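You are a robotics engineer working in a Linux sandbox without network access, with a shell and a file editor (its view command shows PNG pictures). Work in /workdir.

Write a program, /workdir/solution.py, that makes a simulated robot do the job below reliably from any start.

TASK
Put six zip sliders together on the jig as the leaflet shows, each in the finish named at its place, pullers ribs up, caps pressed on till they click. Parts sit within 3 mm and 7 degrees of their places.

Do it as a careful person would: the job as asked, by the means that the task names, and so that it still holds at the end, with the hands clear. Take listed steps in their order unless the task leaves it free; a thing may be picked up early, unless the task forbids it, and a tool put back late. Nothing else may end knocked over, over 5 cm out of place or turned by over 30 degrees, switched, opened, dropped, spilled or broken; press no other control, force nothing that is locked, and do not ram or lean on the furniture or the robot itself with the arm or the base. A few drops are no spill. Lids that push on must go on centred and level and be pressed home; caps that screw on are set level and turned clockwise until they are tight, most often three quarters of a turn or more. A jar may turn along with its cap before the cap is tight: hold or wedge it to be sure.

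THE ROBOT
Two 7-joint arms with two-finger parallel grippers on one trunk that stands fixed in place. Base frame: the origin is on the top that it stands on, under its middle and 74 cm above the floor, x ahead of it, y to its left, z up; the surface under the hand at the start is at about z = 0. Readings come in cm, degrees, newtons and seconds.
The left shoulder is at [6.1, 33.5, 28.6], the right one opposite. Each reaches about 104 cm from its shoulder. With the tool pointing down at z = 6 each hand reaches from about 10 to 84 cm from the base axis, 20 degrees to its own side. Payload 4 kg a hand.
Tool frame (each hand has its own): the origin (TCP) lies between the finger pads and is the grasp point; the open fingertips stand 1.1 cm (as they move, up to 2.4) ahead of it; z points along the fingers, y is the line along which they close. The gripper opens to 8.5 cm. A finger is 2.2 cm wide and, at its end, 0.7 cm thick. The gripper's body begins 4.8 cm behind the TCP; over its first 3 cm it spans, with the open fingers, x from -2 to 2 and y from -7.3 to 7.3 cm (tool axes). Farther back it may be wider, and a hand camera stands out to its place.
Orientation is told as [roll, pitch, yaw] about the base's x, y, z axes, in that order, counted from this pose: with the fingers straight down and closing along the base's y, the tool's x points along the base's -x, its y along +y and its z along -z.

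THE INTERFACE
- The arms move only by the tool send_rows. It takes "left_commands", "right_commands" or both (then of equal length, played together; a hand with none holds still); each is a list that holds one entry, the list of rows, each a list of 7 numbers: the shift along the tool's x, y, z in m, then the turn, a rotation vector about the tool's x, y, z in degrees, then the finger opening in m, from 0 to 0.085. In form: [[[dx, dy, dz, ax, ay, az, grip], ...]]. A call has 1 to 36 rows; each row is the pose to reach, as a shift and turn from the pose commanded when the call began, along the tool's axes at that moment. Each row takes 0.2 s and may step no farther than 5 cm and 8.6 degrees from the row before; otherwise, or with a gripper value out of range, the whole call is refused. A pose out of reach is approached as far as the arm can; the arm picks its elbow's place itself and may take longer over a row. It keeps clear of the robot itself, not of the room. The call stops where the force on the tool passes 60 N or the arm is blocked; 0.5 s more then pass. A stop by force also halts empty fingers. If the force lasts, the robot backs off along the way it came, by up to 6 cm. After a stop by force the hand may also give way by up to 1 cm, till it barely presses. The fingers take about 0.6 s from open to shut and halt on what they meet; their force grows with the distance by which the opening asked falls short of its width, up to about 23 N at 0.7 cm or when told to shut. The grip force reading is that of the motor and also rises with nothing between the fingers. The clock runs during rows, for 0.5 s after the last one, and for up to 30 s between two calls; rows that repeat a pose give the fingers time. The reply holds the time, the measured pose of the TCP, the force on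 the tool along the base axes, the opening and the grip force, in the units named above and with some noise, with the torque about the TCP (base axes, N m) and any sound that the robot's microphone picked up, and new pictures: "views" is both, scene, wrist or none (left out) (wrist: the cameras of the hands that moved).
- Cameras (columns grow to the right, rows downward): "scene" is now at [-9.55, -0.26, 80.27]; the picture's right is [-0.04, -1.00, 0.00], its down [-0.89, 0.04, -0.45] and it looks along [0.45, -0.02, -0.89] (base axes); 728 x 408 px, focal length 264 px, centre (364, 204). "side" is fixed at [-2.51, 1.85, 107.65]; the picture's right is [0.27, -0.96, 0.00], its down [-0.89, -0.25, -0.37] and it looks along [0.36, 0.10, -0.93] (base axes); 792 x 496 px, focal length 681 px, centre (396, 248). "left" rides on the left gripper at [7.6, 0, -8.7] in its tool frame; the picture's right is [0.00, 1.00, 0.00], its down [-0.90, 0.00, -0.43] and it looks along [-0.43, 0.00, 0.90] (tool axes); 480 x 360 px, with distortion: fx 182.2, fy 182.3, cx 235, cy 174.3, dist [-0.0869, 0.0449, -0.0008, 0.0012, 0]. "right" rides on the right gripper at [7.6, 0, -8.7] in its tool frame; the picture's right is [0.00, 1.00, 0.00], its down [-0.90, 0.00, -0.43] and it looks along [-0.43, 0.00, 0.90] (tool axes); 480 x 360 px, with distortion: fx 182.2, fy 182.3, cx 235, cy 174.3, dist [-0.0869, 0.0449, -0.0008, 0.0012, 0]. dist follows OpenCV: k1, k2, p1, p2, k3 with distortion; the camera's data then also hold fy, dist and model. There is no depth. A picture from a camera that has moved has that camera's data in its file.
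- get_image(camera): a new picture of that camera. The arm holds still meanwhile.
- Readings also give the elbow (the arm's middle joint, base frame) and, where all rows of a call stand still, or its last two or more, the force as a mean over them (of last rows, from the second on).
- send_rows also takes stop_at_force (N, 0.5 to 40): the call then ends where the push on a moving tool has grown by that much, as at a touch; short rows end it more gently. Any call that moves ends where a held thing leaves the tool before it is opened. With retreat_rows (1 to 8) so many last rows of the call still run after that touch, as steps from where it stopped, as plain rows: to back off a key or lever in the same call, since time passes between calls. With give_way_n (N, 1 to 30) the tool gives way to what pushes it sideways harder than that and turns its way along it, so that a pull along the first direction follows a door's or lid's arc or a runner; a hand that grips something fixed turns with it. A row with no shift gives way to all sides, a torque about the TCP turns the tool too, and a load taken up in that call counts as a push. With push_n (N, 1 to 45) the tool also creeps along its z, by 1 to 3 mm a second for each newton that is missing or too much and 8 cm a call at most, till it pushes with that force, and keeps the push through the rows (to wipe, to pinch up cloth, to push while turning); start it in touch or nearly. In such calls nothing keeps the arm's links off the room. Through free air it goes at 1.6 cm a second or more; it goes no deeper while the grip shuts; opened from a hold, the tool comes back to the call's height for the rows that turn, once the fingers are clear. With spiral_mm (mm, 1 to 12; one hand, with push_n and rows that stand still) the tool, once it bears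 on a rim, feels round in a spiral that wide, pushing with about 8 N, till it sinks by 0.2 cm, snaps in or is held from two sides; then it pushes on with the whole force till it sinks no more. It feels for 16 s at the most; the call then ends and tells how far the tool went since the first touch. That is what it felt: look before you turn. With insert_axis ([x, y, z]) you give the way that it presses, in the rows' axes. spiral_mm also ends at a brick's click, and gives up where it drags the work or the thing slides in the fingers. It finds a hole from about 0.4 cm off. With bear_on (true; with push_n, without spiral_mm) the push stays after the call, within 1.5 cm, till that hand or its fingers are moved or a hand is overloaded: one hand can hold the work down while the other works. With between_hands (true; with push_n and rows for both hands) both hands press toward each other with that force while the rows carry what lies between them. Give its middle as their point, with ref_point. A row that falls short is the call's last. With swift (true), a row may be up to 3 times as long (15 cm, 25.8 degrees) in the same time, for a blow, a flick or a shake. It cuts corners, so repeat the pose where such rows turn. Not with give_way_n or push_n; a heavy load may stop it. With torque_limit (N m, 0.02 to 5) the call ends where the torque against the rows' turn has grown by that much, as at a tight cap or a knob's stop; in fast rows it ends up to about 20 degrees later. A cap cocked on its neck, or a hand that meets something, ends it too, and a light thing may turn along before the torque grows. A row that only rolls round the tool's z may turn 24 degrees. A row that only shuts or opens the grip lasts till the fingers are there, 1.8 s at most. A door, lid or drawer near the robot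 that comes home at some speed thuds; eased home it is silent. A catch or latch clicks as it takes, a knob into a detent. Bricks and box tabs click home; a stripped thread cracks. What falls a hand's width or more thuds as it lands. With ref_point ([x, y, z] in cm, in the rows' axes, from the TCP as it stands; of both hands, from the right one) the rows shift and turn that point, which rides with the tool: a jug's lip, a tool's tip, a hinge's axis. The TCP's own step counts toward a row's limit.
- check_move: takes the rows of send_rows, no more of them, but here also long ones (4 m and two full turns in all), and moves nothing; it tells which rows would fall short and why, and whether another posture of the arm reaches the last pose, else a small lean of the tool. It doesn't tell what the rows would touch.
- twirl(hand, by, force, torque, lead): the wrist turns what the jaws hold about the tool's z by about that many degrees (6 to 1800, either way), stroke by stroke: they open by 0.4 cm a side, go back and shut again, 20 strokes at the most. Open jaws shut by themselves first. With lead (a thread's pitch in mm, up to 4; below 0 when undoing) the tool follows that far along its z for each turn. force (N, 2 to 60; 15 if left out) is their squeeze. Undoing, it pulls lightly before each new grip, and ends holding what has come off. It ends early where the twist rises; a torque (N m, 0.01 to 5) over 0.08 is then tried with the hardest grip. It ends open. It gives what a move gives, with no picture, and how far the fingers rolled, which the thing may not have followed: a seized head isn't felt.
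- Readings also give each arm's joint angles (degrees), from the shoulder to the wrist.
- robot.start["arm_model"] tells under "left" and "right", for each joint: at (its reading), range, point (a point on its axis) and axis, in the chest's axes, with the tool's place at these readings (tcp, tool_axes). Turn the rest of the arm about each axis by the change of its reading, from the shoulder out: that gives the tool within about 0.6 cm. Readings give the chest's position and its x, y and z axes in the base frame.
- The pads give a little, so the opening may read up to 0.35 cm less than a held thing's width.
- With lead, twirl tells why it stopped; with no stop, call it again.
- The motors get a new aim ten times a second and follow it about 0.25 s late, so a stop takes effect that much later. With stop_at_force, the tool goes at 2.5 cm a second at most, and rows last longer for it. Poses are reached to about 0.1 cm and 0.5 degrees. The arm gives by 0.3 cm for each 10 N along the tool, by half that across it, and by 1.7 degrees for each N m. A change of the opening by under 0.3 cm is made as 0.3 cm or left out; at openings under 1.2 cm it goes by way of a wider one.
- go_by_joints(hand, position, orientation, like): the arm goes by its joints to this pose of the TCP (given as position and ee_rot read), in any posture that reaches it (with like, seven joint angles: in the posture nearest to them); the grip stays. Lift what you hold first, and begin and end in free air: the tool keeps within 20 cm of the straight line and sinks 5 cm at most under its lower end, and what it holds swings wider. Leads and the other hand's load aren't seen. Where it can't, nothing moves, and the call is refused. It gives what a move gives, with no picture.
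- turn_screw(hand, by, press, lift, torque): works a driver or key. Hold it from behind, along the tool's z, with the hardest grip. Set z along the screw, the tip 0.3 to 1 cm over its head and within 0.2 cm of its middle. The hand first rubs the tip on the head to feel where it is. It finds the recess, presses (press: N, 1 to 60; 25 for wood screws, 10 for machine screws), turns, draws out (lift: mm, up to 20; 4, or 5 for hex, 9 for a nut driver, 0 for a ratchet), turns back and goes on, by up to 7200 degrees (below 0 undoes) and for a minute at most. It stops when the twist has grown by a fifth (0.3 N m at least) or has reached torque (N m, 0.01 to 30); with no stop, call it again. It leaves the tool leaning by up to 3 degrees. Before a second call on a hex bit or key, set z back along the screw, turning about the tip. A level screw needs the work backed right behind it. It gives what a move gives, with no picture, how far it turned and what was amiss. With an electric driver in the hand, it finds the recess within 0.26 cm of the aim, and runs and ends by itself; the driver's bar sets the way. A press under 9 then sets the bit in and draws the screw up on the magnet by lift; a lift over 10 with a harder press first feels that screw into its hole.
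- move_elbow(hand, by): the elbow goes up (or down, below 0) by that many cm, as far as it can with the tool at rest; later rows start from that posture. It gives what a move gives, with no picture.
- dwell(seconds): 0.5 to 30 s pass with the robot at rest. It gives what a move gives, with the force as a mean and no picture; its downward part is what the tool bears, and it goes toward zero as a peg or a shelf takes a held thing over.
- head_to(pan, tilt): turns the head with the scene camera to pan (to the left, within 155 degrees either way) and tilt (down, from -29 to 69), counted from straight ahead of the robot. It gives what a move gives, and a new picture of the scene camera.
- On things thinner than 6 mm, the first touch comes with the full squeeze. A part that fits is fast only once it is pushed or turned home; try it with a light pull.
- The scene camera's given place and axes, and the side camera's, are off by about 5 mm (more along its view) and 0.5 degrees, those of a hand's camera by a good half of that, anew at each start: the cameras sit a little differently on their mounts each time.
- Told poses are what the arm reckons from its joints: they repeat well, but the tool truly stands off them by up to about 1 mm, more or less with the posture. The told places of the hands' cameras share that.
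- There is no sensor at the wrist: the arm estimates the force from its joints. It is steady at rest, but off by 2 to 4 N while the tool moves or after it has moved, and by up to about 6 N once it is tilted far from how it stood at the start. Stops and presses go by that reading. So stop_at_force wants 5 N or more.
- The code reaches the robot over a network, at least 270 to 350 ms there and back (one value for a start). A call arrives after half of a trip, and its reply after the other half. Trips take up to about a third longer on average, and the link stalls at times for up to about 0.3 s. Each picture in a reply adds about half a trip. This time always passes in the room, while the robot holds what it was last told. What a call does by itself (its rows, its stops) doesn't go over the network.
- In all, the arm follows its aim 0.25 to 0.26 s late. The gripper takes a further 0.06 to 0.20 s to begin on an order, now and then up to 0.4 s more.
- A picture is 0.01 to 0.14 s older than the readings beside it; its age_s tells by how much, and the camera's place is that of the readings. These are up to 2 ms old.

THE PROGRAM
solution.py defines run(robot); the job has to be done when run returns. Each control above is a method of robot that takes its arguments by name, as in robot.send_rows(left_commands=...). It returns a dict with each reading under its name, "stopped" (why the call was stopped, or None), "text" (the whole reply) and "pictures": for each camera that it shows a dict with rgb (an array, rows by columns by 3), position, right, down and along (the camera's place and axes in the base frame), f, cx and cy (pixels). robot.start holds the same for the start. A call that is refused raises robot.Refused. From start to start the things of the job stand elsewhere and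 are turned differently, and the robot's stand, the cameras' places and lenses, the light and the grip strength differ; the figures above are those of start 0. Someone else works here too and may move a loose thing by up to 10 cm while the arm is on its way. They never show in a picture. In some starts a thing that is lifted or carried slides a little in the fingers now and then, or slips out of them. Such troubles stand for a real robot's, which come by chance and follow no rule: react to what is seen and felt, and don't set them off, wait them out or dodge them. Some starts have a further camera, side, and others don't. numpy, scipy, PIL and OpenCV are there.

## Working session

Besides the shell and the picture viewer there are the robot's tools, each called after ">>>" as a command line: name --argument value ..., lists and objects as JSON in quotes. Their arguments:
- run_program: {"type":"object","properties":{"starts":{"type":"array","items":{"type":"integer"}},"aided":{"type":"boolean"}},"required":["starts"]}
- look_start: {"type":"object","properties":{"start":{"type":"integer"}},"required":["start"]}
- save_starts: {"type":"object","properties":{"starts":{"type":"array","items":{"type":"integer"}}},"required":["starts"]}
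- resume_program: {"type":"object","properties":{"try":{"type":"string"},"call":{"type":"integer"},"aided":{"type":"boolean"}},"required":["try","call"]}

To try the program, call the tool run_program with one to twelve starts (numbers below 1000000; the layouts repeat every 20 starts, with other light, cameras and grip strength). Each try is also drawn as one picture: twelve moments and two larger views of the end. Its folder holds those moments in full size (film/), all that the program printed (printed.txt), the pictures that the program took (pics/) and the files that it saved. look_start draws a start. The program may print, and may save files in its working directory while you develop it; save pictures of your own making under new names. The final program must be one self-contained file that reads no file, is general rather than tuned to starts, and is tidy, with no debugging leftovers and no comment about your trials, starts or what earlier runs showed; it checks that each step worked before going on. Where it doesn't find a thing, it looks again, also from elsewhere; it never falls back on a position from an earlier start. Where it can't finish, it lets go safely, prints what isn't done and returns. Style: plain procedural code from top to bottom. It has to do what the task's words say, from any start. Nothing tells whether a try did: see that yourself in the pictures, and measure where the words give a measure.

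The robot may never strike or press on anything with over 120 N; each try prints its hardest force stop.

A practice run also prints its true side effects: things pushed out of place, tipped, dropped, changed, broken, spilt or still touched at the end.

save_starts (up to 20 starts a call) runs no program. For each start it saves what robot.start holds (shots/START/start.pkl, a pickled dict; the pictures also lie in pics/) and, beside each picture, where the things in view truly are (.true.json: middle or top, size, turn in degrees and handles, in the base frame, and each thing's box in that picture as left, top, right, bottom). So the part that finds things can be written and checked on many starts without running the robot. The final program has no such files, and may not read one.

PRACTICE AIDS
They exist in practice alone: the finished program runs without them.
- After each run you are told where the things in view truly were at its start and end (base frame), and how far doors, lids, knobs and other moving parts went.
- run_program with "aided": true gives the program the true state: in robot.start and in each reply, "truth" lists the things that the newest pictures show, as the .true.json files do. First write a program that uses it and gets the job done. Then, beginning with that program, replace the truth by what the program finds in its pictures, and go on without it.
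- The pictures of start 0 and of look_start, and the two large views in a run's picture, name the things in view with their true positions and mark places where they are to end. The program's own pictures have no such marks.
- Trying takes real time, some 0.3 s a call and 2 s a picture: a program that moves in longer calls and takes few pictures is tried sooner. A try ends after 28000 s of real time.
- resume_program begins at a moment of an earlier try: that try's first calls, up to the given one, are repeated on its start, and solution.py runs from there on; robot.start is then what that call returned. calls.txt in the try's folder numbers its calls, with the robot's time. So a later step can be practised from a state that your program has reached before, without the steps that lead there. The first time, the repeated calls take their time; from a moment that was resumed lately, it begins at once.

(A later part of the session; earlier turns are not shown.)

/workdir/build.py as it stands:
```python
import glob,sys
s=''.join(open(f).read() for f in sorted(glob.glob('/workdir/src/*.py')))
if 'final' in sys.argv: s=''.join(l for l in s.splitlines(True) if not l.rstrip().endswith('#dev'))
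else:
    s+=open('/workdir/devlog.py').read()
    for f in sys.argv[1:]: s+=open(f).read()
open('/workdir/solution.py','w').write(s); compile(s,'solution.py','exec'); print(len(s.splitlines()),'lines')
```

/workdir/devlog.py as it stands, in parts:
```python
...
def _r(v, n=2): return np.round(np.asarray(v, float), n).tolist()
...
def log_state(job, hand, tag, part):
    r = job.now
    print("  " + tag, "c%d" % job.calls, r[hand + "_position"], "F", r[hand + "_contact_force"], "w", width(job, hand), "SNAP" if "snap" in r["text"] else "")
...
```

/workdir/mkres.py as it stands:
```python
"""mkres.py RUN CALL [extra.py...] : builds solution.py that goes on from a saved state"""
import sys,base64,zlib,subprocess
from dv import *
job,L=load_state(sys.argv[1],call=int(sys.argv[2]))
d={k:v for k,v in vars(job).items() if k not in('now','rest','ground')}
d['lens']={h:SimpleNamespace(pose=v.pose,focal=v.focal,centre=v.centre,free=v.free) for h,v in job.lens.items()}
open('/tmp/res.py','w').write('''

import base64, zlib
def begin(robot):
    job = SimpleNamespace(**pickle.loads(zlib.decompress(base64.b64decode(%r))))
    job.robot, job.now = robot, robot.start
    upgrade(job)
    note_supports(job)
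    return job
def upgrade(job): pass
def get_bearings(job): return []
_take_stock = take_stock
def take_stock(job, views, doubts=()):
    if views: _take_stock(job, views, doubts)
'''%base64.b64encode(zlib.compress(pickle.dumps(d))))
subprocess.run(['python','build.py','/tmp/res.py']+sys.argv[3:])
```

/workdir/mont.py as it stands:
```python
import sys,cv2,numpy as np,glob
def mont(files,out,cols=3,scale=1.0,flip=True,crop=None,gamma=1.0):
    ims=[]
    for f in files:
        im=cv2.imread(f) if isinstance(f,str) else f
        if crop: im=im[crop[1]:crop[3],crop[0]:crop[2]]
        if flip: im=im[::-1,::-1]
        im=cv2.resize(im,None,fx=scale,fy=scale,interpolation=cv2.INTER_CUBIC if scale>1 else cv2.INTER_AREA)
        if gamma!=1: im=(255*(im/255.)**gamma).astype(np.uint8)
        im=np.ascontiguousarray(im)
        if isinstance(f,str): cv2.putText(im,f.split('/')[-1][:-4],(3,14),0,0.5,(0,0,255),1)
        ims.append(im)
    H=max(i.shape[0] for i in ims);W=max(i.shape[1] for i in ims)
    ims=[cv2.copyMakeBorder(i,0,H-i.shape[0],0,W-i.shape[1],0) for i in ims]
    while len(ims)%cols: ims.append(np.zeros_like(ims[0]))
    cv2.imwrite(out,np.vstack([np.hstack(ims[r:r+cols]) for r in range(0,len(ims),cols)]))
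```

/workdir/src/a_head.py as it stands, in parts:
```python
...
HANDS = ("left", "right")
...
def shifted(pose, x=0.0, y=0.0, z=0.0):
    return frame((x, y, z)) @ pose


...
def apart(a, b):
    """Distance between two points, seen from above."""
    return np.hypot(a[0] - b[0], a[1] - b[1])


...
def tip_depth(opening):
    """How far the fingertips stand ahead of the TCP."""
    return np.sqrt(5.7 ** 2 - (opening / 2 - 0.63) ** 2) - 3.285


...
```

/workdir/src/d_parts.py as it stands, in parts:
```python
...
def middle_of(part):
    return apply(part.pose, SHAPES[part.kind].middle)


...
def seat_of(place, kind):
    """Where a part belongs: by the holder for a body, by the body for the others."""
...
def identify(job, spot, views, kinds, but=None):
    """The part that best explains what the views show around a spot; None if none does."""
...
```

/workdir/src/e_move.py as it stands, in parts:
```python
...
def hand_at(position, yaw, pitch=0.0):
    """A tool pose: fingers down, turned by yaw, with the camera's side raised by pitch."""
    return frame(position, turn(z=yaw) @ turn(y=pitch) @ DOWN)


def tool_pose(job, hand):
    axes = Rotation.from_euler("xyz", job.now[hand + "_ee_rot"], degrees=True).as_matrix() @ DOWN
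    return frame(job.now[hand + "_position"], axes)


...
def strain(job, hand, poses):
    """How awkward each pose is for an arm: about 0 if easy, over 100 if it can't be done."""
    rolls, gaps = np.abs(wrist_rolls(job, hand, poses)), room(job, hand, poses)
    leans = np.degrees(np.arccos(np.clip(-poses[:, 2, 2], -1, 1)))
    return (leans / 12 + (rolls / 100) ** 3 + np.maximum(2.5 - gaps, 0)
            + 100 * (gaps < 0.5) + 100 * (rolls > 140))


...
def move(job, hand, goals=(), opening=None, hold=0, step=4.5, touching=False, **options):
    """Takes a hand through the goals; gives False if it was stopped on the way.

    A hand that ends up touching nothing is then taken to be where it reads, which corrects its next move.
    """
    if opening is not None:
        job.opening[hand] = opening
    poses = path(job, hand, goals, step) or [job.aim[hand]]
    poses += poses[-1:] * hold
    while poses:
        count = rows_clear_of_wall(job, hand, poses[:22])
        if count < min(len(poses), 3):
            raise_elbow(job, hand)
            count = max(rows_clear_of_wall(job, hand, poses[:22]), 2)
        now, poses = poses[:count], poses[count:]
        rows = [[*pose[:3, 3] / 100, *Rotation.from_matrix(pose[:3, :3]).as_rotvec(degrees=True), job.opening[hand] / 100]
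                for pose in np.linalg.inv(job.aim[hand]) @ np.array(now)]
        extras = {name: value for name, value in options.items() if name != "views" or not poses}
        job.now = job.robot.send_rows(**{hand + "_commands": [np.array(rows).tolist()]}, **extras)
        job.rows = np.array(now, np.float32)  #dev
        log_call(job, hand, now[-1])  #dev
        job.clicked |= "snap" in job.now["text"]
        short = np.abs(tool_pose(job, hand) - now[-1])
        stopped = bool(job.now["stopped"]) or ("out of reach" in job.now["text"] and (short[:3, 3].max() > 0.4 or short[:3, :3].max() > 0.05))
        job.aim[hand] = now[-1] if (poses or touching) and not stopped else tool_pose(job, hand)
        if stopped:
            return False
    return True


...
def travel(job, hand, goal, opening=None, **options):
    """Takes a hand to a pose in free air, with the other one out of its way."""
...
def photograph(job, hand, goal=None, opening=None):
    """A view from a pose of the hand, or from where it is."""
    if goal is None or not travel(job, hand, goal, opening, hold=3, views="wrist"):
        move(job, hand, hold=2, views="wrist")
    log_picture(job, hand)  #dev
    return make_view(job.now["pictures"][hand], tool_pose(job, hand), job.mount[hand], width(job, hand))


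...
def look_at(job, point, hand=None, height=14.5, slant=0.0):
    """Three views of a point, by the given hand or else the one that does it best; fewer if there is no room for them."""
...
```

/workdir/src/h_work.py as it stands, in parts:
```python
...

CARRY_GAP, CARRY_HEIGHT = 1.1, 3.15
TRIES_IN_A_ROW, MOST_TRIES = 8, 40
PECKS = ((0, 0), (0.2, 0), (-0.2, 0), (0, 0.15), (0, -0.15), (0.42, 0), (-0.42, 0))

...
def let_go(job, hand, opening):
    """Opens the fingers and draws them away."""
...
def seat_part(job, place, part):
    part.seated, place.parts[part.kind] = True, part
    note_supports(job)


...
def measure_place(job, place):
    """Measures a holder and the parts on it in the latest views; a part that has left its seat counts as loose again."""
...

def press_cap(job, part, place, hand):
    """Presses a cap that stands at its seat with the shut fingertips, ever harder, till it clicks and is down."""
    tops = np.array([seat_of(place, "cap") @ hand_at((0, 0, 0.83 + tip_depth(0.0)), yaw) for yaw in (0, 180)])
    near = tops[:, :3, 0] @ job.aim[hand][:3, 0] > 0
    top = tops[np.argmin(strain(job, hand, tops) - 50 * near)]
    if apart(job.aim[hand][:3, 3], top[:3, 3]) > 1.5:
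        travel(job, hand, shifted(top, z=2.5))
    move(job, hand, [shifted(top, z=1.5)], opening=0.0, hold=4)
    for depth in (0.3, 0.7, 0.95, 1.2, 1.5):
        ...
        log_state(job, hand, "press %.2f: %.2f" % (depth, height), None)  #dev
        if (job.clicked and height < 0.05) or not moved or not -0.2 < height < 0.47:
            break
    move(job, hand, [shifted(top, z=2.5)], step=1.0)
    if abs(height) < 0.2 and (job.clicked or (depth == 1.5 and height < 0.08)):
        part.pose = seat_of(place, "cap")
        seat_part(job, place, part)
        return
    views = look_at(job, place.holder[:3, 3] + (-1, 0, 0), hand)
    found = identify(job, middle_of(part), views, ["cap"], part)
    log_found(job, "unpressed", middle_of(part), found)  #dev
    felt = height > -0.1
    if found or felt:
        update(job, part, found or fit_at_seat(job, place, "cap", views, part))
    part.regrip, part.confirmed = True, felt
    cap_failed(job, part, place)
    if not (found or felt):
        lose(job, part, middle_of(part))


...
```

```bash
cd /workdir; for r in 028_start124 028_start126 027_start117; do echo == $r; grep -E "^PLAN.*cap.*FIT|  set |  press|snap" runs/$r/printed.txt | cut -c1-150; done
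```

```text
== 028_start124
PLAN t415 c141 0 gold cap [43.28, -37.94, 1.3] y42 t0 right w0.9 o2.5 cost 0.3 lean 0 FIT
  set (0, 0) 0.14 c158 [30.81, 7.43, 5.69] F [0.0, -0.3, 2.6] w 0.93 
  press 0.30: 0.13 c163 [30.89, 7.46, 6.34] F [-1.4, -1.4, 7.4] w 0.0 
  !! call 164 ['heard: snap']
  press 0.70: -0.00 c164 [30.85, 7.48, 6.21] F [-2.2, -2.8, 13.9] w 0.0 SNAP
PLAN t1024 c386 1 black cap [34.49, -29.1, 1.3] y11 t0 right w0.9 o2.5 cost 0.2 lean 0 FIT
  set (0, 0) 0.14 c400 [30.94, 1.86, 5.77] F [0.3, 1.0, 0.9] w 0.93 
  press 0.30: 0.11 c405 [30.88, 1.87, 6.32] F [-1.0, -1.1, 9.4] w 0.0 
  !! call 406 ['heard: snap']
  press 0.70: 0.01 c406 [30.85, 1.87, 6.22] F [-2.3, -2.9, 16.5] w 0.0 SNAP
PLAN t1072 c407 2 silver cap [38.38, -35.62, 1.31] y124 t0 right w0.9 o2.5 cost 2.2 lean 0 FIT
  set (0, 0) 0.45 c422 [30.86, -3.65, 6.1] F [-1.1, 0.2, 9.8] w 0.93 
  press 0.30: 0.09 c427 [30.87, -3.63, 6.3] F [-1.8, -0.9, 10.7] w 0.0 
  !! call 428 ['heard: snap']
  press 0.70: 0.02 c428 [30.89, -3.64, 6.23] F [-3.3, -2.4, 16.3] w 0.0 SNAP
PLAN t1155 c442 3 black cap [27.12, -6.43, 2.3] y0 t0 right w0.9 o2.5 cost 0.2 lean 0 FIT
  set (0, 0) 0.12 c452 [30.95, -9.35, 5.74] F [-2.0, -0.3, 2.4] w 0.93 
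  press 0.30: 0.11 c457 [30.89, -9.37, 6.32] F [-1.3, 2.1, 11.0] w 0.0 
  !! call 458 ['heard: snap']
  press 0.70: 0.01 c458 [30.87, -9.38, 6.22] F [-2.1, 0.8, 18.6] w 0.0 SNAP
PLAN t1222 c473 4 silver cap [27.32, -15.0, 2.27] y178 t0 left w0.9 o2.5 cost 1.8 lean 0 FIT
  set (0, 0) 0.12 c485 [30.86, -14.84, 5.76] F [-0.5, -0.1, 3.0] w 0.93 
  !! call 487 ['heard: snap']
  press 0.30: 0.12 c490 [30.88, -14.88, 6.33] F [-2.0, 4.4, 12.5] w 0.0 
  press 0.70: 0.10 c491 [30.88, -14.89, 6.31] F [-2.1, 6.5, 19.4] w 0.0 
  press 0.95: 0.10 c492 [30.89, -14.9, 6.31] F [-2.8, 7.8, 23.2] w 0.0 
  press 1.20: 0.09 c493 [30.9, -14.91, 6.3] F [-3.5, 8.9, 26.8] w 0.0 
  press 1.50: 0.08 c494 [30.9, -14.92, 6.29] F [-4.4, 10.8, 32.1] w 0.0 
PLAN t1309 c510 5 gold cap [27.11, -17.74, 2.32] y-1 t0 right w0.9 o2.5 cost 0.3 lean 0 FIT
  set (0, 0) 0.15 c523 [30.83, -20.51, 5.79] F [-0.8, -0.2, 4.1] w 0.93 
  press 0.30: 0.11 c528 [30.89, -20.52, 6.32] F [-1.8, 2.2, 8.9] w 0.0 
  !! call 529 ['heard: snap']
  press 0.70: -0.01 c529 [30.89, -20.51, 6.2] F [-2.7, 1.2, 16.5] w 0.0 SNAP
== 028_start126
PLAN t495 c171 0 gold cap [42.07, -29.03, 1.31] y7 t0 right w0.9 o2.5 cost 0.2 lean 0 FIT
  set (0, 0) 0.49 c187 [30.69, 7.59, 6.06] F [-0.9, -0.5, 11.4] w 0.92 
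  set (0.2, 0) 0.46 c191 [30.87, 7.62, 6.03] F [-3.6, -1.6, 11.4] w 0.92 
  press 0.30: 0.15 c196 [30.74, 7.65, 6.36] F [-2.6, -1.2, 11.7] w 0.0 
  !! call 197 ['heard: snap']
  press 0.70: 0.01 c197 [30.71, 7.61, 6.22] F [-3.0, -1.9, 16.6] w 0.0 SNAP
PLAN t1060 c403 1 black cap [33.19, -26.45, 1.3] y133 t0 right w0.9 o2.5 cost 1.8 lean 0 FIT
  set (0, 0) 0.42 c417 [30.78, 2.01, 6.04] F [-2.5, 0.6, 8.7] w 0.92 
  press 0.30: 0.14 c422 [30.87, 2.01, 6.35] F [-1.2, 1.1, 12.6] w 0.0 
  !! call 423 ['heard: snap']
  press 0.70: 0.03 c423 [30.86, 2.01, 6.24] F [-2.3, -1.6, 16.8] w 0.0 SNAP
PLAN t1111 c424 2 silver cap [27.46, -26.03, 1.3] y124 t0 left w0.9 o2.5 cost 2.9 lean 0 FIT
  set (0, 0) 0.09 c435 [30.69, -3.63, 5.74] F [-0.5, -1.1, 1.9] w 0.92 
  !! call 437 ['heard: snap']
  press 0.30: 0.16 c440 [30.78, -3.73, 6.37] F [0.2, 1.4, 9.7] w 0.0 
  press 0.70: 0.14 c441 [30.8, -3.76, 6.35] F [-0.9, 4.1, 18.6] w 0.0 
  press 0.95: 0.13 c442 [30.81, -3.76, 6.34] F [-1.8, 3.9, 22.6] w 0.0 
  press 1.20: 0.12 c443 [30.83, -3.77, 6.33] F [-2.7, 5.5, 29.1] w 0.0 
  press 1.50: 0.09 c444 [30.85, -3.77, 6.3] F [-2.7, 6.6, 35.1] w 0.0 
PLAN t1194 c460 4 silver cap [27.24, -12.03, 2.31] y150 t0 right w0.9 o2.5 cost 1.2 lean 0 FIT
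  set (0, 0) 0.13 c474 [30.91, -14.85, 5.72] F [-0.6, 2.2, 2.4] w 0.92 
  press 0.30: 0.14 c479 [30.83, -14.74, 6.35] F [-2.4, -0.4, 13.3] w 0.0 
  !! call 480 ['heard: snap']
  press 0.70: 0.01 c480 [30.79, -14.75, 6.22] F [-3.2, -1.7, 20.8] w 0.0 SNAP
PLAN t1239 c481 5 gold cap [37.4, -30.64, 1.3] y55 t0 right w0.9 o2.5 cost 1.1 lean 0 FIT
  set (0, 0) 0.44 c494 [30.8, -20.43, 6.07] F [-1.0, 1.9, 14.1] w 0.92 
  press 0.30: 0.12 c499 [30.96, -20.39, 6.33] F [-0.8, 2.2, 12.4] w 0.0 
  !! call 500 ['heard: snap']
  press 0.70: 0.03 c500 [30.94, -20.37, 6.24] F [-4.6, 2.3, 22.0] w 0.0 SNAP
PLAN t1314 c514 3 black cap [27.05, -9.27, 2.3] y-0 t0 right w0.9 o2.5 cost 0.2 lean 0 FIT
  set (0, 0) 0.26 c524 [30.78, -9.15, 5.88] F [-0.5, -1.8, 6.2] w 0.92 
  press 0.30: 0.13 c529 [30.95, -9.12, 6.34] F [-1.6, 0.6, 15.0] w 0.0 
  !! call 530 ['heard: snap']
  press 0.70: 0.01 c530 [30.95, -9.14, 6.22] F [-3.3, -0.6, 22.1] w 0.0 SNAP
== 027_start117
PLAN t647 c219 0 gold cap [38.25, -29.18, 1.32] y97 t0 right w0.9 o2.5 cost 0.9 lean 0 FIT
  set (0, 0) 0.14 c235 [30.73, 7.46, 5.8] F [0.5, -0.3, 4.5] w 0.93 
  press 0.30: 0.09 c240 [30.78, 7.51, 6.3] F [-1.6, -0.3, 9.4] w 0.0 
  !! call 241 ['heard: snap']
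  press 0.70: -0.02 c241 [30.78, 7.5, 6.19] F [-2.7, -2.7, 15.2] w 0.0 SNAP
PLAN t1254 c468 1 black cap [29.87, -26.02, 1.3] y12 t0 left w0.9 o1.5 cost 4.1 lean 0 FIT
  set (0, 0) 0.13 c479 [30.84, 1.89, 5.73] F [-0.5, -1.4, 4.5] w 0.93 
  press 0.30: 0.09 c484 [30.91, 1.77, 6.3] F [-1.3, 1.5, 12.6] w 0.0 
  !! call 485 ['heard: snap']
  press 0.70: -0.01 c485 [30.88, 1.81, 6.2] F [-0.9, 1.6, 18.5] w 0.0 SNAP
PLAN t1290 c486 2 silver cap [23.0, -26.73, 1.28] y131 t0 left w0.9 o2.5 cost 1.9 lean 0 FIT
  set (0, 0) 0.08 c497 [30.81, -3.72, 5.68] F [-1.0, -1.1, 2.2] w 0.93 
  press 0.30: 0.10 c502 [30.89, -3.78, 6.31] F [-0.7, 0.4, 10.4] w 0.0 
  !! call 503 ['heard: snap']
  press 0.70: -0.03 c503 [30.88, -3.77, 6.18] F [-1.7, 0.4, 15.1] w 0.0 SNAP
PLAN t1364 c518 3 black cap [27.15, -6.57, 2.29] y-180 t0 right w0.9 o2.5 cost 2.2 lean 0 FIT
PLAN t1410 c536 3 black cap [26.42, -6.69, 2.3] y150 t0 right w0.9 o2.5 cost 1.0 lean 0 FIT
  set (0, 0) 0.09 c547 [30.74, -9.33, 5.72] F [0.3, 1.1, 3.3] w 0.93 
  press 0.30: 0.12 c552 [30.77, -9.25, 6.33] F [-0.7, 0.6, 11.3] w 0.0 
  !! call 553 ['heard: snap']
  press 0.70: -0.03 c553 [30.78, -9.22, 6.18] F [-2.4, -1.5, 18.7] w 0.0 SNAP
PLAN t1475 c566 4 silver cap [27.21, -14.77, 2.28] y180 t0 left w0.9 o2.5 cost 2.7 lean 0 FIT
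PLAN t1564 c600 4 silver cap [27.21, -12.26, 2.28] y-180 t0 right w0.9 o2.5 cost 2.5 lean 0 FIT
  set (0, 0) 0.08 c614 [30.7, -14.95, 5.7] F [0.3, 1.4, 1.3] w 0.93 
  press 0.30: 0.09 c619 [30.84, -14.91, 6.3] F [-1.1, 0.1, 11.0] w 0.0 
  !! call 620 ['heard: snap']
  press 0.70: -0.02 c620 [30.86, -14.91, 6.19] F [-1.4, 0.9, 16.5] w 0.0 SNAP
PLAN t1610 c621 5 gold cap [45.38, -37.86, 1.32] y69 t0 right w0.9 o2.5 cost 0.5 lean 0 FIT
  set (0, 0) 0.13 c635 [30.78, -20.47, 5.78] F [0.4, 0.6, 5.1] w 0.93 
  !! call 637 ['heard: snap']
  press 0.30: 0.14 c640 [30.79, -20.42, 6.35] F [-0.6, -0.2, 13.6] w 0.0 
  press 0.70: 0.11 c641 [30.8, -20.42, 6.32] F [-2.0, -1.2, 24.5] w 0.0 
  press 0.95: 0.10 c642 [30.83, -20.41, 6.31] F [-2.8, -1.7, 30.3] w 0.0 
  press 1.20: 0.09 c643 [30.84, -20.41, 6.3] F [-2.7, -2.8, 38.5] w 0.0 
  press 1.50: 0.07 c644 [30.87, -20.41, 6.28] F [-3.9, -3.5, 46.8] w 0.0 
```

```bash
cd /workdir; cat > x3.py <<'EOF'

def assemble(job):
    hand = min(HANDS, key=lambda h: job.now[h + "_position"][2])
    job.aim[hand] = tool_pose(job, hand)
    top = shifted(job.aim[hand], z=-2.5)
    place = min(job.places, key=lambda p: apart(p.holder[:3, 3], top[:3, 3]))
    print("hand", hand, _r(top[:3, 3]))
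    def press(pl, depths):
        t = shifted(top, *(seat_of(pl, "cap") - seat_of(place, "cap"))[:3, 3])
        move(job, hand, [shifted(t, z=2.5)], opening=0.0, hold=3)
        move(job, hand, [shifted(t, z=1.5)], hold=2)
        for d in depths:
            move(job, hand, [shifted(t, z=-d)], hold=2, step=0.3, touching=True)
            log_state(job, hand, "press %.2f: z %.2f" % (d, tool_pose(job, hand)[2, 3]), None)
        move(job, hand, [shifted(t, z=2.5)], step=1.0)
    i = [p is place for p in job.places].index(True)
    for pl in (job.places[i - 1], place):
        press(pl, (0.3, 0.7))
    # low side views
    p = seat_of(place, "cap")[:3, 3]
    for pitch, dx, dz in ((-25, -3, 5.5), (-40, -5.5, 4.5)):
        photograph(job, hand, hand_at(p + (dx, 2.8, dz), 180, pitch), 8.5)
    look_at(job, p, hand)
    # grip and pull
    g = seat_of(place, "cap") @ hand_at((0, 0, 0.42 + tip_depth(0.9)), 180)
    travel(job, hand, shifted(g, z=2.0), 2.2, hold=2)
    move(job, hand, [shifted(g, z=0.7)], hold=1)
    move(job, hand, [shifted(g, z=0.1)], hold=1, step=0.3, touching=True)
    move(job, hand, opening=0.0, hold=4, touching=True)
    log_state(job, hand, "shut", None)
    for z in (0.2, 0.3, 0.45, 0.6, 0.9):
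        move(job, hand, [shifted(g, z=z)], hold=2, step=0.2, touching=True, views="wrist")
        log_state(job, hand, "pull %.2f: %.2f" % (z, tool_pose(job, hand)[2, 3] - g[2, 3]), None)
        print([ (t["name"], t["centre"], t["tilt"]) for t in job.now.get("truth") or [] if apart(t["centre"], p) < 4])
    move(job, hand, [shifted(g, z=0.15)], hold=2, step=0.2, touching=True)
    log_state(job, hand, "back", None)
    move(job, hand, opening=2.2, hold=3, touching=True)
    move(job, hand, [shifted(g, z=2.5)], step=1.0)
    press(place, (0.3, 0.7, 1.0))
    look_at(job, p, hand)
def upgrade(job): job.clicked = False
EOF
python mkres.py 028_start126 445 x3.py; sed -n 443,447p runs/028_start126/calls.txt; ls runs | tail -12; sed -n 1,40p dv.py
```

```text
443 1151.9 s send_rows
444 1153.2 s send_rows
445 1154.8 s send_rows
446 1160.5 s send_rows
447 1162.7 s send_rows
027_start117
027_start118
028_start120
028_start121
028_start124
028_start125
028_start126
028_start129
028_start132
028_start135
028_start136
028_start139
"""dev helpers on top of the src pieces"""
import os,glob,pickle,time,sys
os.environ['OMP_NUM_THREADS']='1';os.environ['OPENBLAS_NUM_THREADS']='1'
for _f in sorted(glob.glob('/workdir/src/[a-y]_*.py')): exec(compile(open(_f).read(),_f,'exec'))
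from mont import mont
cv2.setNumThreads(1)
RUNS=sorted(glob.glob('/workdir/runs/007_*'))+sorted(glob.glob('/workdir/runs/016_*'))
def log(r):
    f=open(r+'/log.pkl','rb'); L=[]
    while f.peek(1): L.append(pickle.load(f))
    return L[0] if isinstance(L[0],list) else L
NOMINAL=frame(CAMERA_AT,CAMERA_AXES)
def overlay(view,items,centre=None,half=(42,42),s=4,text='',hides=None,gamma=.75):
    if centre is None: centre=apply(items[0][1],items[0][0].middle)
    u=np.clip(project(view,centre).round().astype(int),half,np.array([480,360])-half); o=u-half
    im=view.rgb[o[1]:u[1]+half[1],o[0]:u[0]+half[0],::-1]
    im=cv2.resize(np.ascontiguousarray(im),None,fx=s,fy=s,interpolation=cv2.INTER_CUBIC); im=(255*(im/255.)**gamma).astype(np.uint8)
    for shape,pose in items:
        g=in_sight(shape,pose,view,hides or nothing)
        for i,ol in zip(g.seen,g.outline):
            a,b=[((project(view,apply(pose,shape.points[i]+k*shape.tangents[i]))-o+.5)*s-.5)*16 for k in(-.25,.25)]
            cv2.line(im,tuple(a.astype(int).tolist()),tuple(b.astype(int).tolist()),(255,0,255) if ol else (255,255,0),1,cv2.LINE_AA,4)
    im=np.ascontiguousarray(im[::-1,::-1])
    for k,t in enumerate(text.split('\n')): cv2.putText(im,t,(2,12+13*k),0,0.42,(0,0,255),1,cv2.LINE_AA)
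    return im
def show(ims,cols,out='/workdir/v/a.png'): mont(ims,out,cols=cols,flip=False)
np.set_printoptions(precision=2,suppress=True,linewidth=200)
exec(open('/workdir/devlog.py').read())
SH={'left':np.array([6.1,33.5,28.6]),'right':np.array([6.1,-33.5,28.6])}
def fake_job(jig):
    job=SimpleNamespace(wall=jig[1,3]+WALL_Y,jig=jig,board=jig,leaflet=jig,failed_grips=[],examined=[],rounds=0,clicks=0,parts=[],false=[],held=None,shoulder=SH,now={'time':0},calls=0)
    job.places=[SimpleNamespace(y=y,holder=jig@frame((0,y,0)),finish=f,parts={},hand=None) for y,f in zip(HOLDER_YS,'gold black silver black silver gold'.split())]
    note_supports(job); return job
def load_state(run,i=None,call=None):
    L=log(run); S=L[-1]['states']
    c,s=S[i] if i is not None else [x for x in S if x[0]==call][-1]
    job=SimpleNamespace(**pickle.loads(s)); job.fresh=job.look=None; job.board=getattr(job,"board",job.jig); job.leaflet=getattr(job,"leaflet",job.board); job.failed_grips=getattr(job,"failed_grips",[]); job.wall=job.board[1,3]+WALL_Y; job.chest=[0,0,28.56]; job.arm=L[-1].get("model"); [setattr(p,"ribs",getattr(p,"ribs","up" if p.kind=="puller" else None)) for p in job.parts]; note_supports(job)
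    job.now={'time':0,'left_joint angles':[0]*7,'right_joint angles':[0]*7}
    e=next(e for e in L if 'cam' in e)
    job.lens={h:make_view(e['cam'],np.eye(4),job.mount[h],8.5) for h in HANDS}Traceback (most recent call last):
  File "/workdir/mkres.py", line 4, in <module>
    job,L=load_state(sys.argv[1],call=int(sys.argv[2]))
          ~~~~~~~~~~^^^^^^^^^^^^^^^^^^^^^^^^^^^^^^^^^^^
  File "/workdir/dv.py", line 35, in load_state
    L=log(run); S=L[-1]['states']
  File "/workdir/dv.py", line 9, in log
    f=open(r+'/log.pkl','rb'); L=[]
FileNotFoundError: [Errno 2] No such file or directory: '028_start126/log.pkl'
```

```bash
cd /workdir; sed -i 's/clicks=0/clicked=False/' dv.py; python mkres.py runs/028_start126 445 x3.py
```

```text
1883 lines
```

>>> resume_program --try "028_start126" --call 445 --aided true

```text
start 126: the program ran to its end; ended at 1243 s after 39 calls; force stops 0; side effects: none; picture: runs/029_start126/film.png
truly, at the start (base frame, cm): gold slider body middle [20.2, 15.3, 1.5], turned -46.0 degrees; gold slider puller middle [44.5, 1.2, 1.9], turned -93.0 degrees; black slider body middle [31.3, 32.7, 0.8], turned 162.0 degrees; black slider puller middle [44.5, -19.6, 1.9], turned -92.0 degrees; silver slider body middle [40.6, 16.9, 1.7], turned -121.0 degrees; silver slider puller middle [44.5, 6.6, 1.9], turned -88.0 degrees; black slider body middle [46.3, 17.1, 1.7], turned 63.0 degrees; black slider puller middle [44.5, -3.9, 1.9], turned -89.0 degrees; silver slider body middle [23.7, 24.4, 1.7], turned -116.0 degrees; silver slider puller middle [44.5, -14.2, 1.9], turned -87.0 degrees; gold slider body middle [31.2, 26.2, 1.7], turned 111.0 degrees; gold slider puller middle [44.5, -9.1, 1.9],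 turned -91.0 degrees; gold slider cap middle [42.0, -29.1, 1.3], turned -83.0 degrees; black slider cap middle [16.4, -37.0, 0.4], turned -113.0 degrees; silver slider cap middle [33.8, -40.7, 0.4], turned -114.0 degrees; black slider cap middle [33.1, -26.5, 1.3], turned -136.0 degrees
truly, at the end (base frame, cm): gold slider body middle [31.1, -20.5, 2.7], turned -89.0 degrees; gold slider puller middle [33.7, 7.5, 3.2], turned -89.0 degrees; black slider body middle [31.1, -9.3, 2.7], turned -90.0 degrees; black slider puller middle [33.8, -9.3, 3.2], turned -90.0 degrees; silver slider body middle [31.0, -3.7, 2.7], turned -90.0 degrees; silver slider puller middle [33.6, -3.7, 3.2], turned -91.0 degrees; black slider body middle [31.0, 1.9, 2.7], turned -90.0 degrees; black slider puller middle [33.7, 1.8, 3.2], turned -89.0 degrees; silver slider body middle [31.1, -14.9, 2.7], turned -90.0 degrees; silver slider puller middle [33.7, -14.8, 3.2], turned -91.0 degrees; gold slider body middle [31.1, 7.5, 2.7], turned -91.0 degrees; gold slider puller middle [33.7, -20.5, 3.2], turned -89.0 degrees; gold slider cap middle [30.8, 7.5, 3.4], turned -91.0 degrees; black slider cap middle [16.4, -37.0, 0.4], turned -113.0 degrees; silver slider cap middle [33.8, -40.7, 0.4], turned -114.0 degrees; black slider cap middle [30.8, 1.9, 3.4], turned 91.0 degrees
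hand left [30.84, -3.7, 6.25]
  press 0.30: z 6.22 c448 [30.82, 1.94, 6.22] F [0.6, 1.3, 7.3] w 0.0 
  press 0.70: z 6.20 c449 [30.82, 1.94, 6.2] F [-0.6, 3.4, 17.8] w 0.0 
  press 0.30: z 6.36 c453 [30.87, -3.7, 6.36] F [-0.8, 1.1, 10.4] w 0.0 
  press 0.70: z 6.34 c454 [30.88, -3.72, 6.34] F [-2.3, 2.3, 19.6] w 0.0 
  shut c465 [30.82, -3.65, 5.94] F [0.0, -0.4, 0.7] w 0.92 
  pull 0.20: 0.14 c466 [30.81, -3.64, 5.97] F [-0.4, -0.4, 0.2] w 0.92 
[('silver slider body', [31.0, -3.7, 2.8], 1), ('silver slider puller', [33.6, -3.6, 3.2], 1)]
  pull 0.30: 0.14 c467 [30.8, -3.64, 5.97] F [0.5, -0.6, -3.7] w 0.92 
[('silver slider body', [31.0, -3.7, 2.8], 0), ('silver slider puller', [33.6, -3.6, 3.2], 1)]
  pull 0.45: 0.15 c468 [30.8, -3.64, 5.98] F [0.6, -0.8, -6.9] w 0.92 
[('silver slider body', [31.0, -3.7, 2.8], 0), ('silver slider puller', [33.6, -3.6, 3.2], 1)]
  !! call 469 ['heard: pop']
  pull 0.60: 0.65 c469 [30.8, -3.65, 6.48] F [2.1, -0.5, -0.6] w 0.92 
[('silver slider body', [30.9, -3.7, 2.7], 0), ('silver slider puller', [33.6, -3.6, 3.2], 0)]
  pull 0.90: 0.92 c470 [30.79, -3.67, 6.75] F [-0.1, -2.5, 0.1] w 0.92 
[('silver slider body', [30.9, -3.7, 2.7], 0), ('silver slider puller', [33.6, -3.6, 3.2], 0)]
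  back c471 [30.8, -3.66, 5.96] F [0.2, 0.7, 0.1] w 0.92 
  press 0.30: z 6.33 c477 [30.81, -3.73, 6.33] F [-0.7, 1.0, 11.1] w 0.0 
  !! call 478 ['heard: snap']
  press 0.70: z 6.22 c478 [30.82, -3.71, 6.22] F [-2.1, 2.0, 15.4] w 0.0 SNAP
  press 1.00: z 6.21 c479 [30.83, -3.72, 6.21] F [-4.2, 3.6, 21.4] w 0.0 
END t 1238.3 calls 483 pictures 8 cpu 1 MB 164
Not done: the black cap at place 4 from the left.
Not done: the silver cap at place 5 from the left.
Not done: the gold cap at place 6 from the left.
```

```bash
cd /workdir; grep -n "^PLAN\|^END" runs/027_start117/printed.txt | tail -3; sed -n 643,647p runs/027_start117/calls.txt; cat src/g_plan.py
```

```text
267:PLAN t1564 c600 4 silver cap [27.21, -12.26, 2.28] y-180 t0 right w0.9 o2.5 cost 2.5 lean 0 FIT
277:PLAN t1610 c621 5 gold cap [45.38, -37.86, 1.32] y69 t0 right w0.9 o2.5 cost 0.5 lean 0 FIT
290:END t 1660.5 calls 645 pictures 239 cpu 128 MB 402
643 1657.5 s send_rows
644 1658.9 s send_rows
645 1660.5 s send_rows
646 1663.2 s send_rows


# ---------------------------------------------------------------- choosing grips

FACES = {"body": [(1, 1.72, box_corners(np.linspace(0.4, 1.65, 6), [0], np.linspace(0.05, 1.05, 6))),
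                  (0, 3.4, box_corners([0], np.linspace(-0.65, 0.65, 6), np.linspace(0.05, 1.05, 6)))],
         "cap": [(1, 0.88, box_corners(np.linspace(-0.95, 0.95, 8), [0], np.linspace(0.1, 0.7, 5))),
                 (0, 2.06, box_corners([0], np.linspace(-0.36, 0.36, 5), np.linspace(0.1, 0.7, 5)))]}
BODY_BULGE = box_corners((-1.2, -0.8, -0.4, 0.0, 0.2), [0], (0.1, 0.5, 1.0))
END_PITCHES = (-42, -36, -28, -15, 15, 35, 50, 62, 68)
TIPPING = {"body": (48, 100), "puller": (40, 40), "cap": (28, 112)}  # let go at less tilt, a part falls upright, or on its side


def finger_points(opening, held_width):
    """Points on the hand's lower side, as the fingers go from an opening to a width."""
    points = []
    for gap in np.linspace(held_width + 0.35, opening, 3):
        points.append(box_corners(np.linspace(-1.1, 1.1, 8), gap / 2 + np.array([0.02, 0.4, 0.8]), [tip_depth(gap)]))
    tip, half = tip_depth(opening), opening / 2
    points += [box_corners((-1.1, 1.1), (half, half + 0.8), tip - np.array([0.4, 0.8, 1.3, 2.0, 3.0])),
               box_corners((-0.8, 0, 0.8), [half + 1.1], [tip - 0.7]), box_corners((-0.9, 0, 0.9), [half + 1.7], [tip - 2.0]),
               box_corners((-1.6, 0, 1.6), [half + 3.4], [tip - 3.5]), box_corners((-2.1, 2.1), (1, 3, 5, 7.4), [-4.8]),
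               box_corners((-4.0, 4.0), (1, 3), (-7.0, -9.5)), box_corners([9.5], [2.0], (-7.5, -10.0))]
    points = np.vstack(points)
    return np.vstack([points, points * (1, -1, 1)])


def obstacles(job, but):
    """Height maps of all but one part: with a tight margin round each thing, with a wide one, and of the parts alone."""
    others = [part for part in job.parts if part is not but]
    tight, wide = (cv2.dilate(height_map(job, others), cv2.getStructuringElement(cv2.MORPH_ELLIPSE, (size, size))) for size in (3, 9))
    return SimpleNamespace(tight=tight, wide=wide, parts=heap(job, np.full_like(tight, -9), blocks_of(others)))


def headroom(job, height, poses, points):
    points = apply_all(poses, points)
    return (points[..., 2] - height[cells_of(job, points)]).min(1)


def on_pad_corner(point, yaw, pitch, held_width):
    """The tool pose that puts the lower corner of the pads at a point."""
    axes = hand_at((0, 0, 0), yaw, pitch)[:3, :3]
    return frame(point - axes @ (math.copysign(1.1, -pitch), 0, tip_depth(held_width)), axes)


def grip_of(grip, held_width, cost, least=None, fits=False, pinch=False):
    """A tool pose in a part's frame, with the width that it spans and the least that the fingers may shut to.

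    fits: the part can be fitted in this grip. pinch: the fingertips have to bear on the ground.
    """
    return SimpleNamespace(grip=grip, width=held_width, cost=cost, least=least or held_width - 0.4, fits=fits, pinch=pinch)


def fitting_grips(kind):
    """Grips that leave room to fit a part on the jig."""
    if kind == "body":
        return [grip_of(hand_at((1.5, 0, 2.58), yaw), 1.72, 0.0, fits=True) for yaw in (180, 0)]
    if kind == "cap":
        return [grip_of(hand_at((0, 0, 2.61), yaw), 0.88, 0.0, fits=True) for yaw in (180, 0)]
    return [grip_of(on_pad_corner(np.array([x, 0, -depth]), yaw, pitch, 1.7), 1.7, cost + 0.85 - x, fits=True)
            for yaw, pitch in ((180, -15), (0, 15)) for x in (0.85, 0.3) for depth, cost in ((0.35, 0.0), (0.2, 2.0), (0.0, 4.0))]


def pinching_grips():
    """Grips on the thin sides or ends of a puller that lies on the ground."""
    grips = [grip_of(hand_at((x, 0, 0.12 + tip_depth(1.7)), yaw), 1.7, 12 + abs(x), fits=x == 0, pinch=True)
             for yaw in (180, 0) for x in (0, -0.6, 0.6, -1.2, 1.2, -1.9, 1.9)]
    for yaw in (90, -90):
        grips += [grip_of(hand_at((0, y, 0.12 + tip_depth(6.0)), yaw), 6.0, 13 + abs(y), pinch=True) for y in (-0.6, -0.3, 0, 0.3, 0.6)]
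        grips += [grip_of(on_pad_corner(np.array([0, 0.45 * np.sign(yaw * pitch), 0.12]), yaw, pitch, 6.0), 6.0, 17, pinch=True) for pitch in (-14, 14)]
    return grips


def puller_grips():
    """Grips with a corner of the pads on the sides or the ends of a puller that stands proud of the ground."""
    grips = []
    for (depth, cost), yaw in product(((0.65, 0.0), (0.35, 0.5), (0.2, 2.5), (0.0, 4.5)), (0, 90, 180, 270)):
        on_ends = yaw % 180 == 90
        for pitch, x in product(END_PITCHES, [0]) if on_ends else product((-15, 15), np.arange(-2.4, 2.0, 0.7)):
            slope, held_width = math.tan(math.radians(abs(pitch))), 6.0 if on_ends else 1.7
            off_centre = min((depth + 0.14) * (1 / slope - slope) / 2, 0.5)
            corner = turn(z=yaw) @ (np.sign(pitch) * off_centre, 0, -depth) + (x, 0, 0)
            grips.append(grip_of(on_pad_corner(corner, yaw, pitch, held_width), held_width, 2 + cost + abs(x) / 2 + on_ends))
    return grips


def carrying_grips(part):
    """Grips across the flat faces of a body or a cap, at any pitch."""
    grips = []
    for (axis, held_width, face), sign in product(FACES[part.kind], (1, -1)):
        closing, up = sign * np.eye(3)[axis], part.pose[2, :3]
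        if abs(closing @ up) > 0.7:
            continue
        down = unit(closing * (closing @ up) - up)
        for pitch in range(-40, 41, 10):
            ahead = turn(*(closing * pitch)) @ down
            axes = np.column_stack([np.cross(closing, ahead), closing, ahead])
            for shift, depth in product(np.arange(-1.2, 1.3, 0.3), np.arange(-0.1, 0.8, 0.15)):
                grip = frame(face.mean(0) + axes @ (shift, 0, depth - tip_depth(held_width)), axes)
                covered = [(np.abs(x) < 1.05) & (z < tip_depth(held_width) - 0.05)
                           for x, _, z in (undo(grip, face).T, undo(grip, BODY_BULGE).T)]
                share = covered[0].mean()
                if share > 0.25 and not (part.kind == "body" and axis == 1 and covered[1].any()):
                    grips.append(grip_of(grip, held_width, 7 * (1 - share) + 30 * max(0.45 - share, 0) + 0.4 * abs(shift) + 0.5 * (axis == 0)))
    return grips


def loose_grips(part):
    """Grips from any side on whatever of a part stands out; it turns in the fingers as they shut."""
    shape, grips = SHAPES[part.kind], []
    for yaw, (pitch, roll) in product(range(0, 360, 15), ((0, 0), (20, 0), (-20, 0), (35, 0), (-35, 0), (-42, 0), (0, 17), (0, -17))):
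        axes = part.pose[:3, :3].T @ hand_at((0, 0, 0), yaw, pitch)[:3, :3] @ turn(x=roll)
        x, y, z = ((shape.points - shape.middle) @ axes).T
        askew = min(angle_between(np.abs(axes[:, 1]), axis) for axis in np.eye(3))
        for shift, depth in product(np.linspace(-0.7, 0.7, 5) * x.max(), (0.25, 0.45, 0.7, 1.1)):
            beside = np.abs(x - shift) < 1.1
            tip = z[beside].min() + depth
            between = beside & (z < tip)
            span = math.ceil(np.ptp(y[between]) / 0.25) * 0.25
            if between.mean() > 0.15 and 0.8 < span < 3.9:
                middle = (shift, (y[between].min() + y[between].max()) / 2, tip - tip_depth(span))
                grips.append(grip_of(frame(shape.middle + axes @ middle, axes), span, 6 + askew / 8 + abs(shift) + 2 / depth, 0.7))
    return grips


def ways_to_take(job, part, grips, maps):
    """Those of the grips that the fingers have room for, each with a pose, an opening and a cost."""
    ways = []
    for held_width in {grip.width for grip in grips}:
        group = [grip for grip in grips if grip.width == held_width]
        aligned = part.pose @ np.array([grip.grip for grip in group])
        openings = held_width + np.array([1.6, 1.1, 0.65])
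        for skew in (0,) if part.flat or group[0].least == 0.7 else (0, 12, -12, 24, -24):
            poses = aligned @ frame((0, 0, 2.0), turn(x=skew)) @ frame((0, 0, -2.0))
            failures = sum((np.abs(poses - failed) < (0.3, 0.3, 0.3, 1.2)).all((1, 2)) for failed in job.failed_grips)
            extra = 6.0 * failures + abs(skew) / 5
            if part.kind == "puller":
                pressed = np.array([shifted(pose, z=-0.45 * grip.pinch) for pose, grip in zip(poses, group)])
                extra = extra + 100 * (headroom(job, maps.parts, pressed, finger_points(held_width - 0.4, held_width - 0.75)) < 0)
            costs = []
            for opening, cost in zip(openings, (0.0, 0.7, 2.5)):
                points = finger_points(opening, held_width)
                tight, wide = (np.minimum(headroom(job, height, poses, points), headroom(job, height, poses, points - (0, 0, 1.0)))
                               for height in (maps.tight, maps.wide))
                costs.append(cost + 100 * (tight < 0.08) + 3.0 * (wide < 0.05) + extra)
            for grip, pose, options in zip(group, poses, np.transpose(costs)):
                if options.min() < 100:
                    ways.append(SimpleNamespace(**{**vars(grip), "pose": pose, "opening": openings[options.argmin()], "cost": grip.cost + options.min()}))
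    return ways


def in_lane(place, part):
    """Whether a body stands before its holder, or on it, so that it can be slid home."""
    x, y, z = undo(place.holder, part.pose[:3, 3])
    return part.flat and -7.2 < x < -1 and abs(y) < 0.8 and abs(z) < 0.3 and angle_between(part.pose[:3, 0], place.holder[:3, 0]) < 20


def way_to_set_down(job, hand, part, way, place, maps):
    """The best pose in which to let go of a part for a new grip, and its cost."""
    shape = SHAPES[part.kind]
    if part.kind == "puller":
        spots = np.vstack([apply(job.board, [(RACK_X, y, 0) for y in np.arange(-13, 13.1, 2.6)]),
                           apply(job.jig, [(-5.8, y, 0) for y in (-12, -6, 0, 6, 12)])])
    else:
        spots = apply(job.jig, [(LANE_X, y, 0) for y in np.arange(-14, 14.1, 2.8)])
    spot_costs = np.minimum(apart(spots.T, place.holder[:3, 3]) - 5.5, 20) / 6
    if part.kind == "body":
        spot_costs += 4 * (spot_costs > 0.05)
    if part.kind == "puller":
        spot_costs = 5.0 * (np.arange(len(spots)) > 10) + apart(spots.T, middle_of(part)) / 8
    for other in job.parts:
        if other is not part and not other.seated:
            spot_costs += 100 * (apart(spots.T, middle_of(other)) < 4.2)
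    upright = np.degrees(np.arctan2(way.grip[2, 0], -way.grip[2, 2]))
    pitches = {float(np.clip(upright + np.clip(-upright, -by, by), -30, 65)) for by in (0, 12, 24, 36)} | {np.clip(upright, -30, 55)}
    if part.ribs == "down":
        pitches |= {pitch for pitch in END_PITCHES if abs(pitch - upright) > 102}
    turns = np.array([hand_at((0, 0, 0), heading(job.jig[:, 0]) + yaw, pitch) for pitch in pitches for yaw in range(0, 360, 30)])
    poses = np.tile(turns, (len(spots), 1, 1))
    body = undo(way.grip, shape.points[::4])
    poses[:, :3, 3] = np.repeat(spots, len(turns), axis=0) - apply_all(poses, undo(way.grip, shape.middle)[None])[:, 0]
    gaps = headroom(job, job.ground, poses, body)
    lifts = np.maximum(0.04 - gaps, 0.08 - headroom(job, maps.wide, poses, finger_points(way.width + 1.0, way.width)))
    if part.kind == "puller":
        lifts = np.where(lifts + gaps < 0.5, 0.04 - gaps, lifts)
    poses[:, 2, 3] += lifts
    lying = poses @ np.linalg.inv(way.grip)
    tilts = np.degrees(np.arccos(np.clip(lying[:, 2, 2], -1, 1)))
    yaws = wrap(heading(lying[:, :3, 0].T) - heading(job.jig[:, 0]))
    yaws = np.abs(wrap(2 * yaws) / 2 if part.kind == "cap" else yaws)
    to_turn = (tilts[:, None] > TIPPING[part.kind]).sum(1)
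    if part.ribs == "down":
        to_turn, tilts = 0, np.where(tilts > 102, 2 * np.maximum(120 - tilts, 0), 300 + 2 * tilts)
    off_ends = shape.middle + [(side * (shape.size[0] / 2 + gap), y, z) for side in (-1, 1) for gap in (0.5, 1.3) for y, z in COMPASS]
    cramped = (maps.wide[cells_of(job, apply_all(lying, off_ends))] > PLATE_TOP + 0.1).any(1)
    costs = np.repeat(spot_costs, len(turns)) + strain(job, hand, poses) + 6 * (lifts + gaps) + tilts / 10 + 100 * (headroom(job, maps.tight, poses, body) < -0.1)
    costs += np.where(to_turn, 22 * to_turn + 20 * np.abs(lying[:, 2, 0]) + 12 * cramped, yaws / 45 + 3 * (yaws > 10))
    return poses[costs.argmin()], costs.min()


def best_way(job, part, place, ways, maps):
    """The cheapest of these ways to take a part, with the hand for it and any stop at which to set the part down."""
    best = None
    for hand in HANDS if ways else ():
        poses = np.array([way.pose for way in ways])
        costs = np.maximum(strain(job, hand, poses), strain(job, hand, poses @ frame((0, 0, -3.5))))
        costs += [way.cost + 1.0 * (hand != part.hand) for way in ways]
        for index in np.argsort(costs + [6 * (not way.fits) for way in ways])[:150]:
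            way, cost = ways[index], costs[index]
            if cost > (100 if best is None else best.cost - 6 * (not way.fits)):
                continue
            stop, onward = None, 100
            if way.fits:
                onward = strain(job, hand, (seat_of(place, part.kind) @ way.grip)[None])[0]
            if onward >= 100:
                stop, onward = way_to_set_down(job, hand, part, way, place, maps)
                onward += 6
            if cost + onward < (100 if best is None else best.cost):
                best = SimpleNamespace(**{**vars(way), "hand": hand, "stop": stop, "cost": cost + onward})
    return best


def plan_grip(job, part, place, may_fit=True):
    """The best way to take a part: to fit it at its place at once, or else to set it down for a better grip."""
    maps = obstacles(job, part)
    grips = fitting_grips(part.kind) + (puller_grips() + pinching_grips() if part.kind == "puller" else carrying_grips(part))
    ways = ways_to_take(job, part, grips, maps)
    if part.kind == "body":
        on_tongue = undo(place.holder, part.pose[:3, 3])[0] > -4.1
        may_fit &= in_lane(place, part) and (on_tongue or not part.regrip)
    else:
        may_fit &= (part.ribs == "up" if part.kind == "puller" else part.flat) and not part.regrip
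    for way in ways:
        way.fits &= may_fit
    plan = best_way(job, part, place, ways, maps)
    if plan is None or plan.cost > 35 + 30 * (part.pose[2, 2] < -0.5 or part.ribs == "down") or part.misses > 1:
        plan = best_way(job, part, place, ways + ways_to_take(job, part, loose_grips(part), maps), maps)
    points = apply(part.pose, SHAPES[part.kind].points)
    if plan is not None and (maps.parts[cells_of(job, points)] > points[:, 2].max() + 0.15).mean() > 0.1:
        plan.cost += 25
    return plan
```

```bash
cd /workdir; cp -r src src_v6; cat ed.py; python - <<'EOF'
from ed import *
s=open(H).read()
a=s.index("def press_cap("); b=s.index("    views = look_at(job, place.holder[:3, 3] + (-1, 0, 0), hand)\n    found = identify(job, middle_of(part), views, [\"cap\"], part)")
new='''def push_cap(job, hand, top):
    """Presses with the shut fingertips, ever harder; gives whether the cap clicked down, and how high it stands then."""
    move(job, hand, [shifted(top, z=1.5)], opening=0.0, hold=4)
    height = 0.0
    for depth in (0.1, 0.45, 0.7, 0.95, 1.2, 1.5):
        moved = move(job, hand, [shifted(top, z=-depth)], hold=2, step=0.3, touching=True)
        before, height = height, tool_pose(job, hand)[2, 3] - top[2, 3] + PAD_GIVE * depth
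        log_state(job, hand, "press %.2f: %.2f" % (depth, height), None)  #dev
        down = (job.clicked or depth == 1.5) and -0.2 < height < (0.14 if job.clicked and before - height > 0.06 else 0.09)
        if down or not moved or not -0.2 < height < 0.5:
            break
    move(job, hand, [shifted(top, z=2.5)], step=1.0)
    return down, height


def ease_cap(job, hand, top):
    """Pulls at a cap that has caught before it was down, till it pops free, and sets it back."""
    grip = shifted(top, z=-0.3)
    move(job, hand, [shifted(grip, z=1.5)], opening=2.2, hold=3)
    move(job, hand, [grip], hold=1, step=0.4, touching=True)
    move(job, hand, opening=0.0, hold=4, touching=True)
    for lift in (0.3, 0.45, 0.6, 0.75, 0.9):
        if job.clicked:
            move(job, hand, [shifted(grip, z=lift)], hold=1, step=0.2, touching=True)
            log_state(job, hand, "pull %.2f: %.2f" % (lift, tool_pose(job, hand)[2, 3] - grip[2, 3]), None)  #dev
    move(job, hand, [shifted(grip, z=0.05)], hold=2, step=0.2, touching=True)
    let_go(job, hand, 2.2)


def press_cap(job, part, place, hand):
    """Presses home a cap that stands at its seat; one that won't click is looked at, to be set anew."""
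    tops = np.array([seat_of(place, "cap") @ hand_at((0, 0, 0.83 + tip_depth(0.0)), yaw) for yaw in (0, 180)])
    near = tops[:, :3, 0] @ job.aim[hand][:3, 0] > 0
    top = tops[np.argmin(strain(job, hand, tops) - 50 * near)]
    if apart(job.aim[hand][:3, 3], top[:3, 3]) > 1.5:
        travel(job, hand, shifted(top, z=2.5))
    down, height = push_cap(job, hand, top)
    for _ in range(2):
        if job.clicked and not down:
            ease_cap(job, hand, top)
            down, height = push_cap(job, hand, top)
    if down or (job.clicked and abs(height) < 0.25):
        part.pose = seat_of(place, "cap")
        seat_part(job, place, part)
        return
'''
s=s[:a]+new+s[b:]
s=s.replace("CARRY_GAP, CARRY_HEIGHT = 1.1, 3.15\n","CARRY_GAP, CARRY_HEIGHT = 1.1, 3.15\nPAD_GIVE = 0.05  # of each cm by which the hand aims below a thing that it presses on\n")
s=s.replace("felt = height > -0.1","felt = height > -0.08")
open(H,'w').write(s)
s=open(E).read()
s=s.replace('''        job.clicked |= "snap" in job.now["text"]\n''','''        job.clicked = "snap" in job.now["text"] or (job.clicked and "pop" not in job.now["text"])\n''')
open(E,'w').write(s)
EOF
cat > x4.py <<'EOF'

def assemble(job):
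    hand = min(HANDS, key=lambda h: job.now[h + "_position"][2])
    job.aim[hand] = tool_pose(job, hand); job.opening[hand] = 0.0
    place = min(job.places, key=lambda p: apart(p.holder[:3, 3], job.aim[hand][:3, 3]))
    part = min(job.parts, key=lambda p: (p.kind != "cap" or p.seated or p.finish != place.finish))
    job.clicked = True
    press_cap(job, part, place, hand)
    look_at(job, place.holder[:3, 3], hand)
    measure_place(job, SimpleNamespace(**{**vars(place), "parts": {k: v for k, v in place.parts.items() if k != "cap"}}))
def upgrade(job): job.clicked = False; job.held = None
EOF
python mkres.py runs/027_start117 621 x4.py; grep -o "heard[^']*" -rh runs/02[5-8]*/printed.txt | sort | uniq -c
```

```text
def sub(path, old, new, count=1):
    s=open(path).read(); assert s.count(old)>=1, (path, old); open(path,'w').write(s.replace(old,new,count))
def cut(path, start, end=None):
    s=open(path).read(); i=s.index(start); j=s.index(end,i) if end else len(s); return s[i:j]
def swap(path, start, end, new): sub(path, cut(path,start,end), new)
A,B,C,D,E,F,G,H,Z=['/workdir/src/'+f+'.py' for f in 'a_head b_see c_find d_parts e_move f_stock g_plan h_work z_run'.split()]
1880 lines
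    131 heard: snap
```

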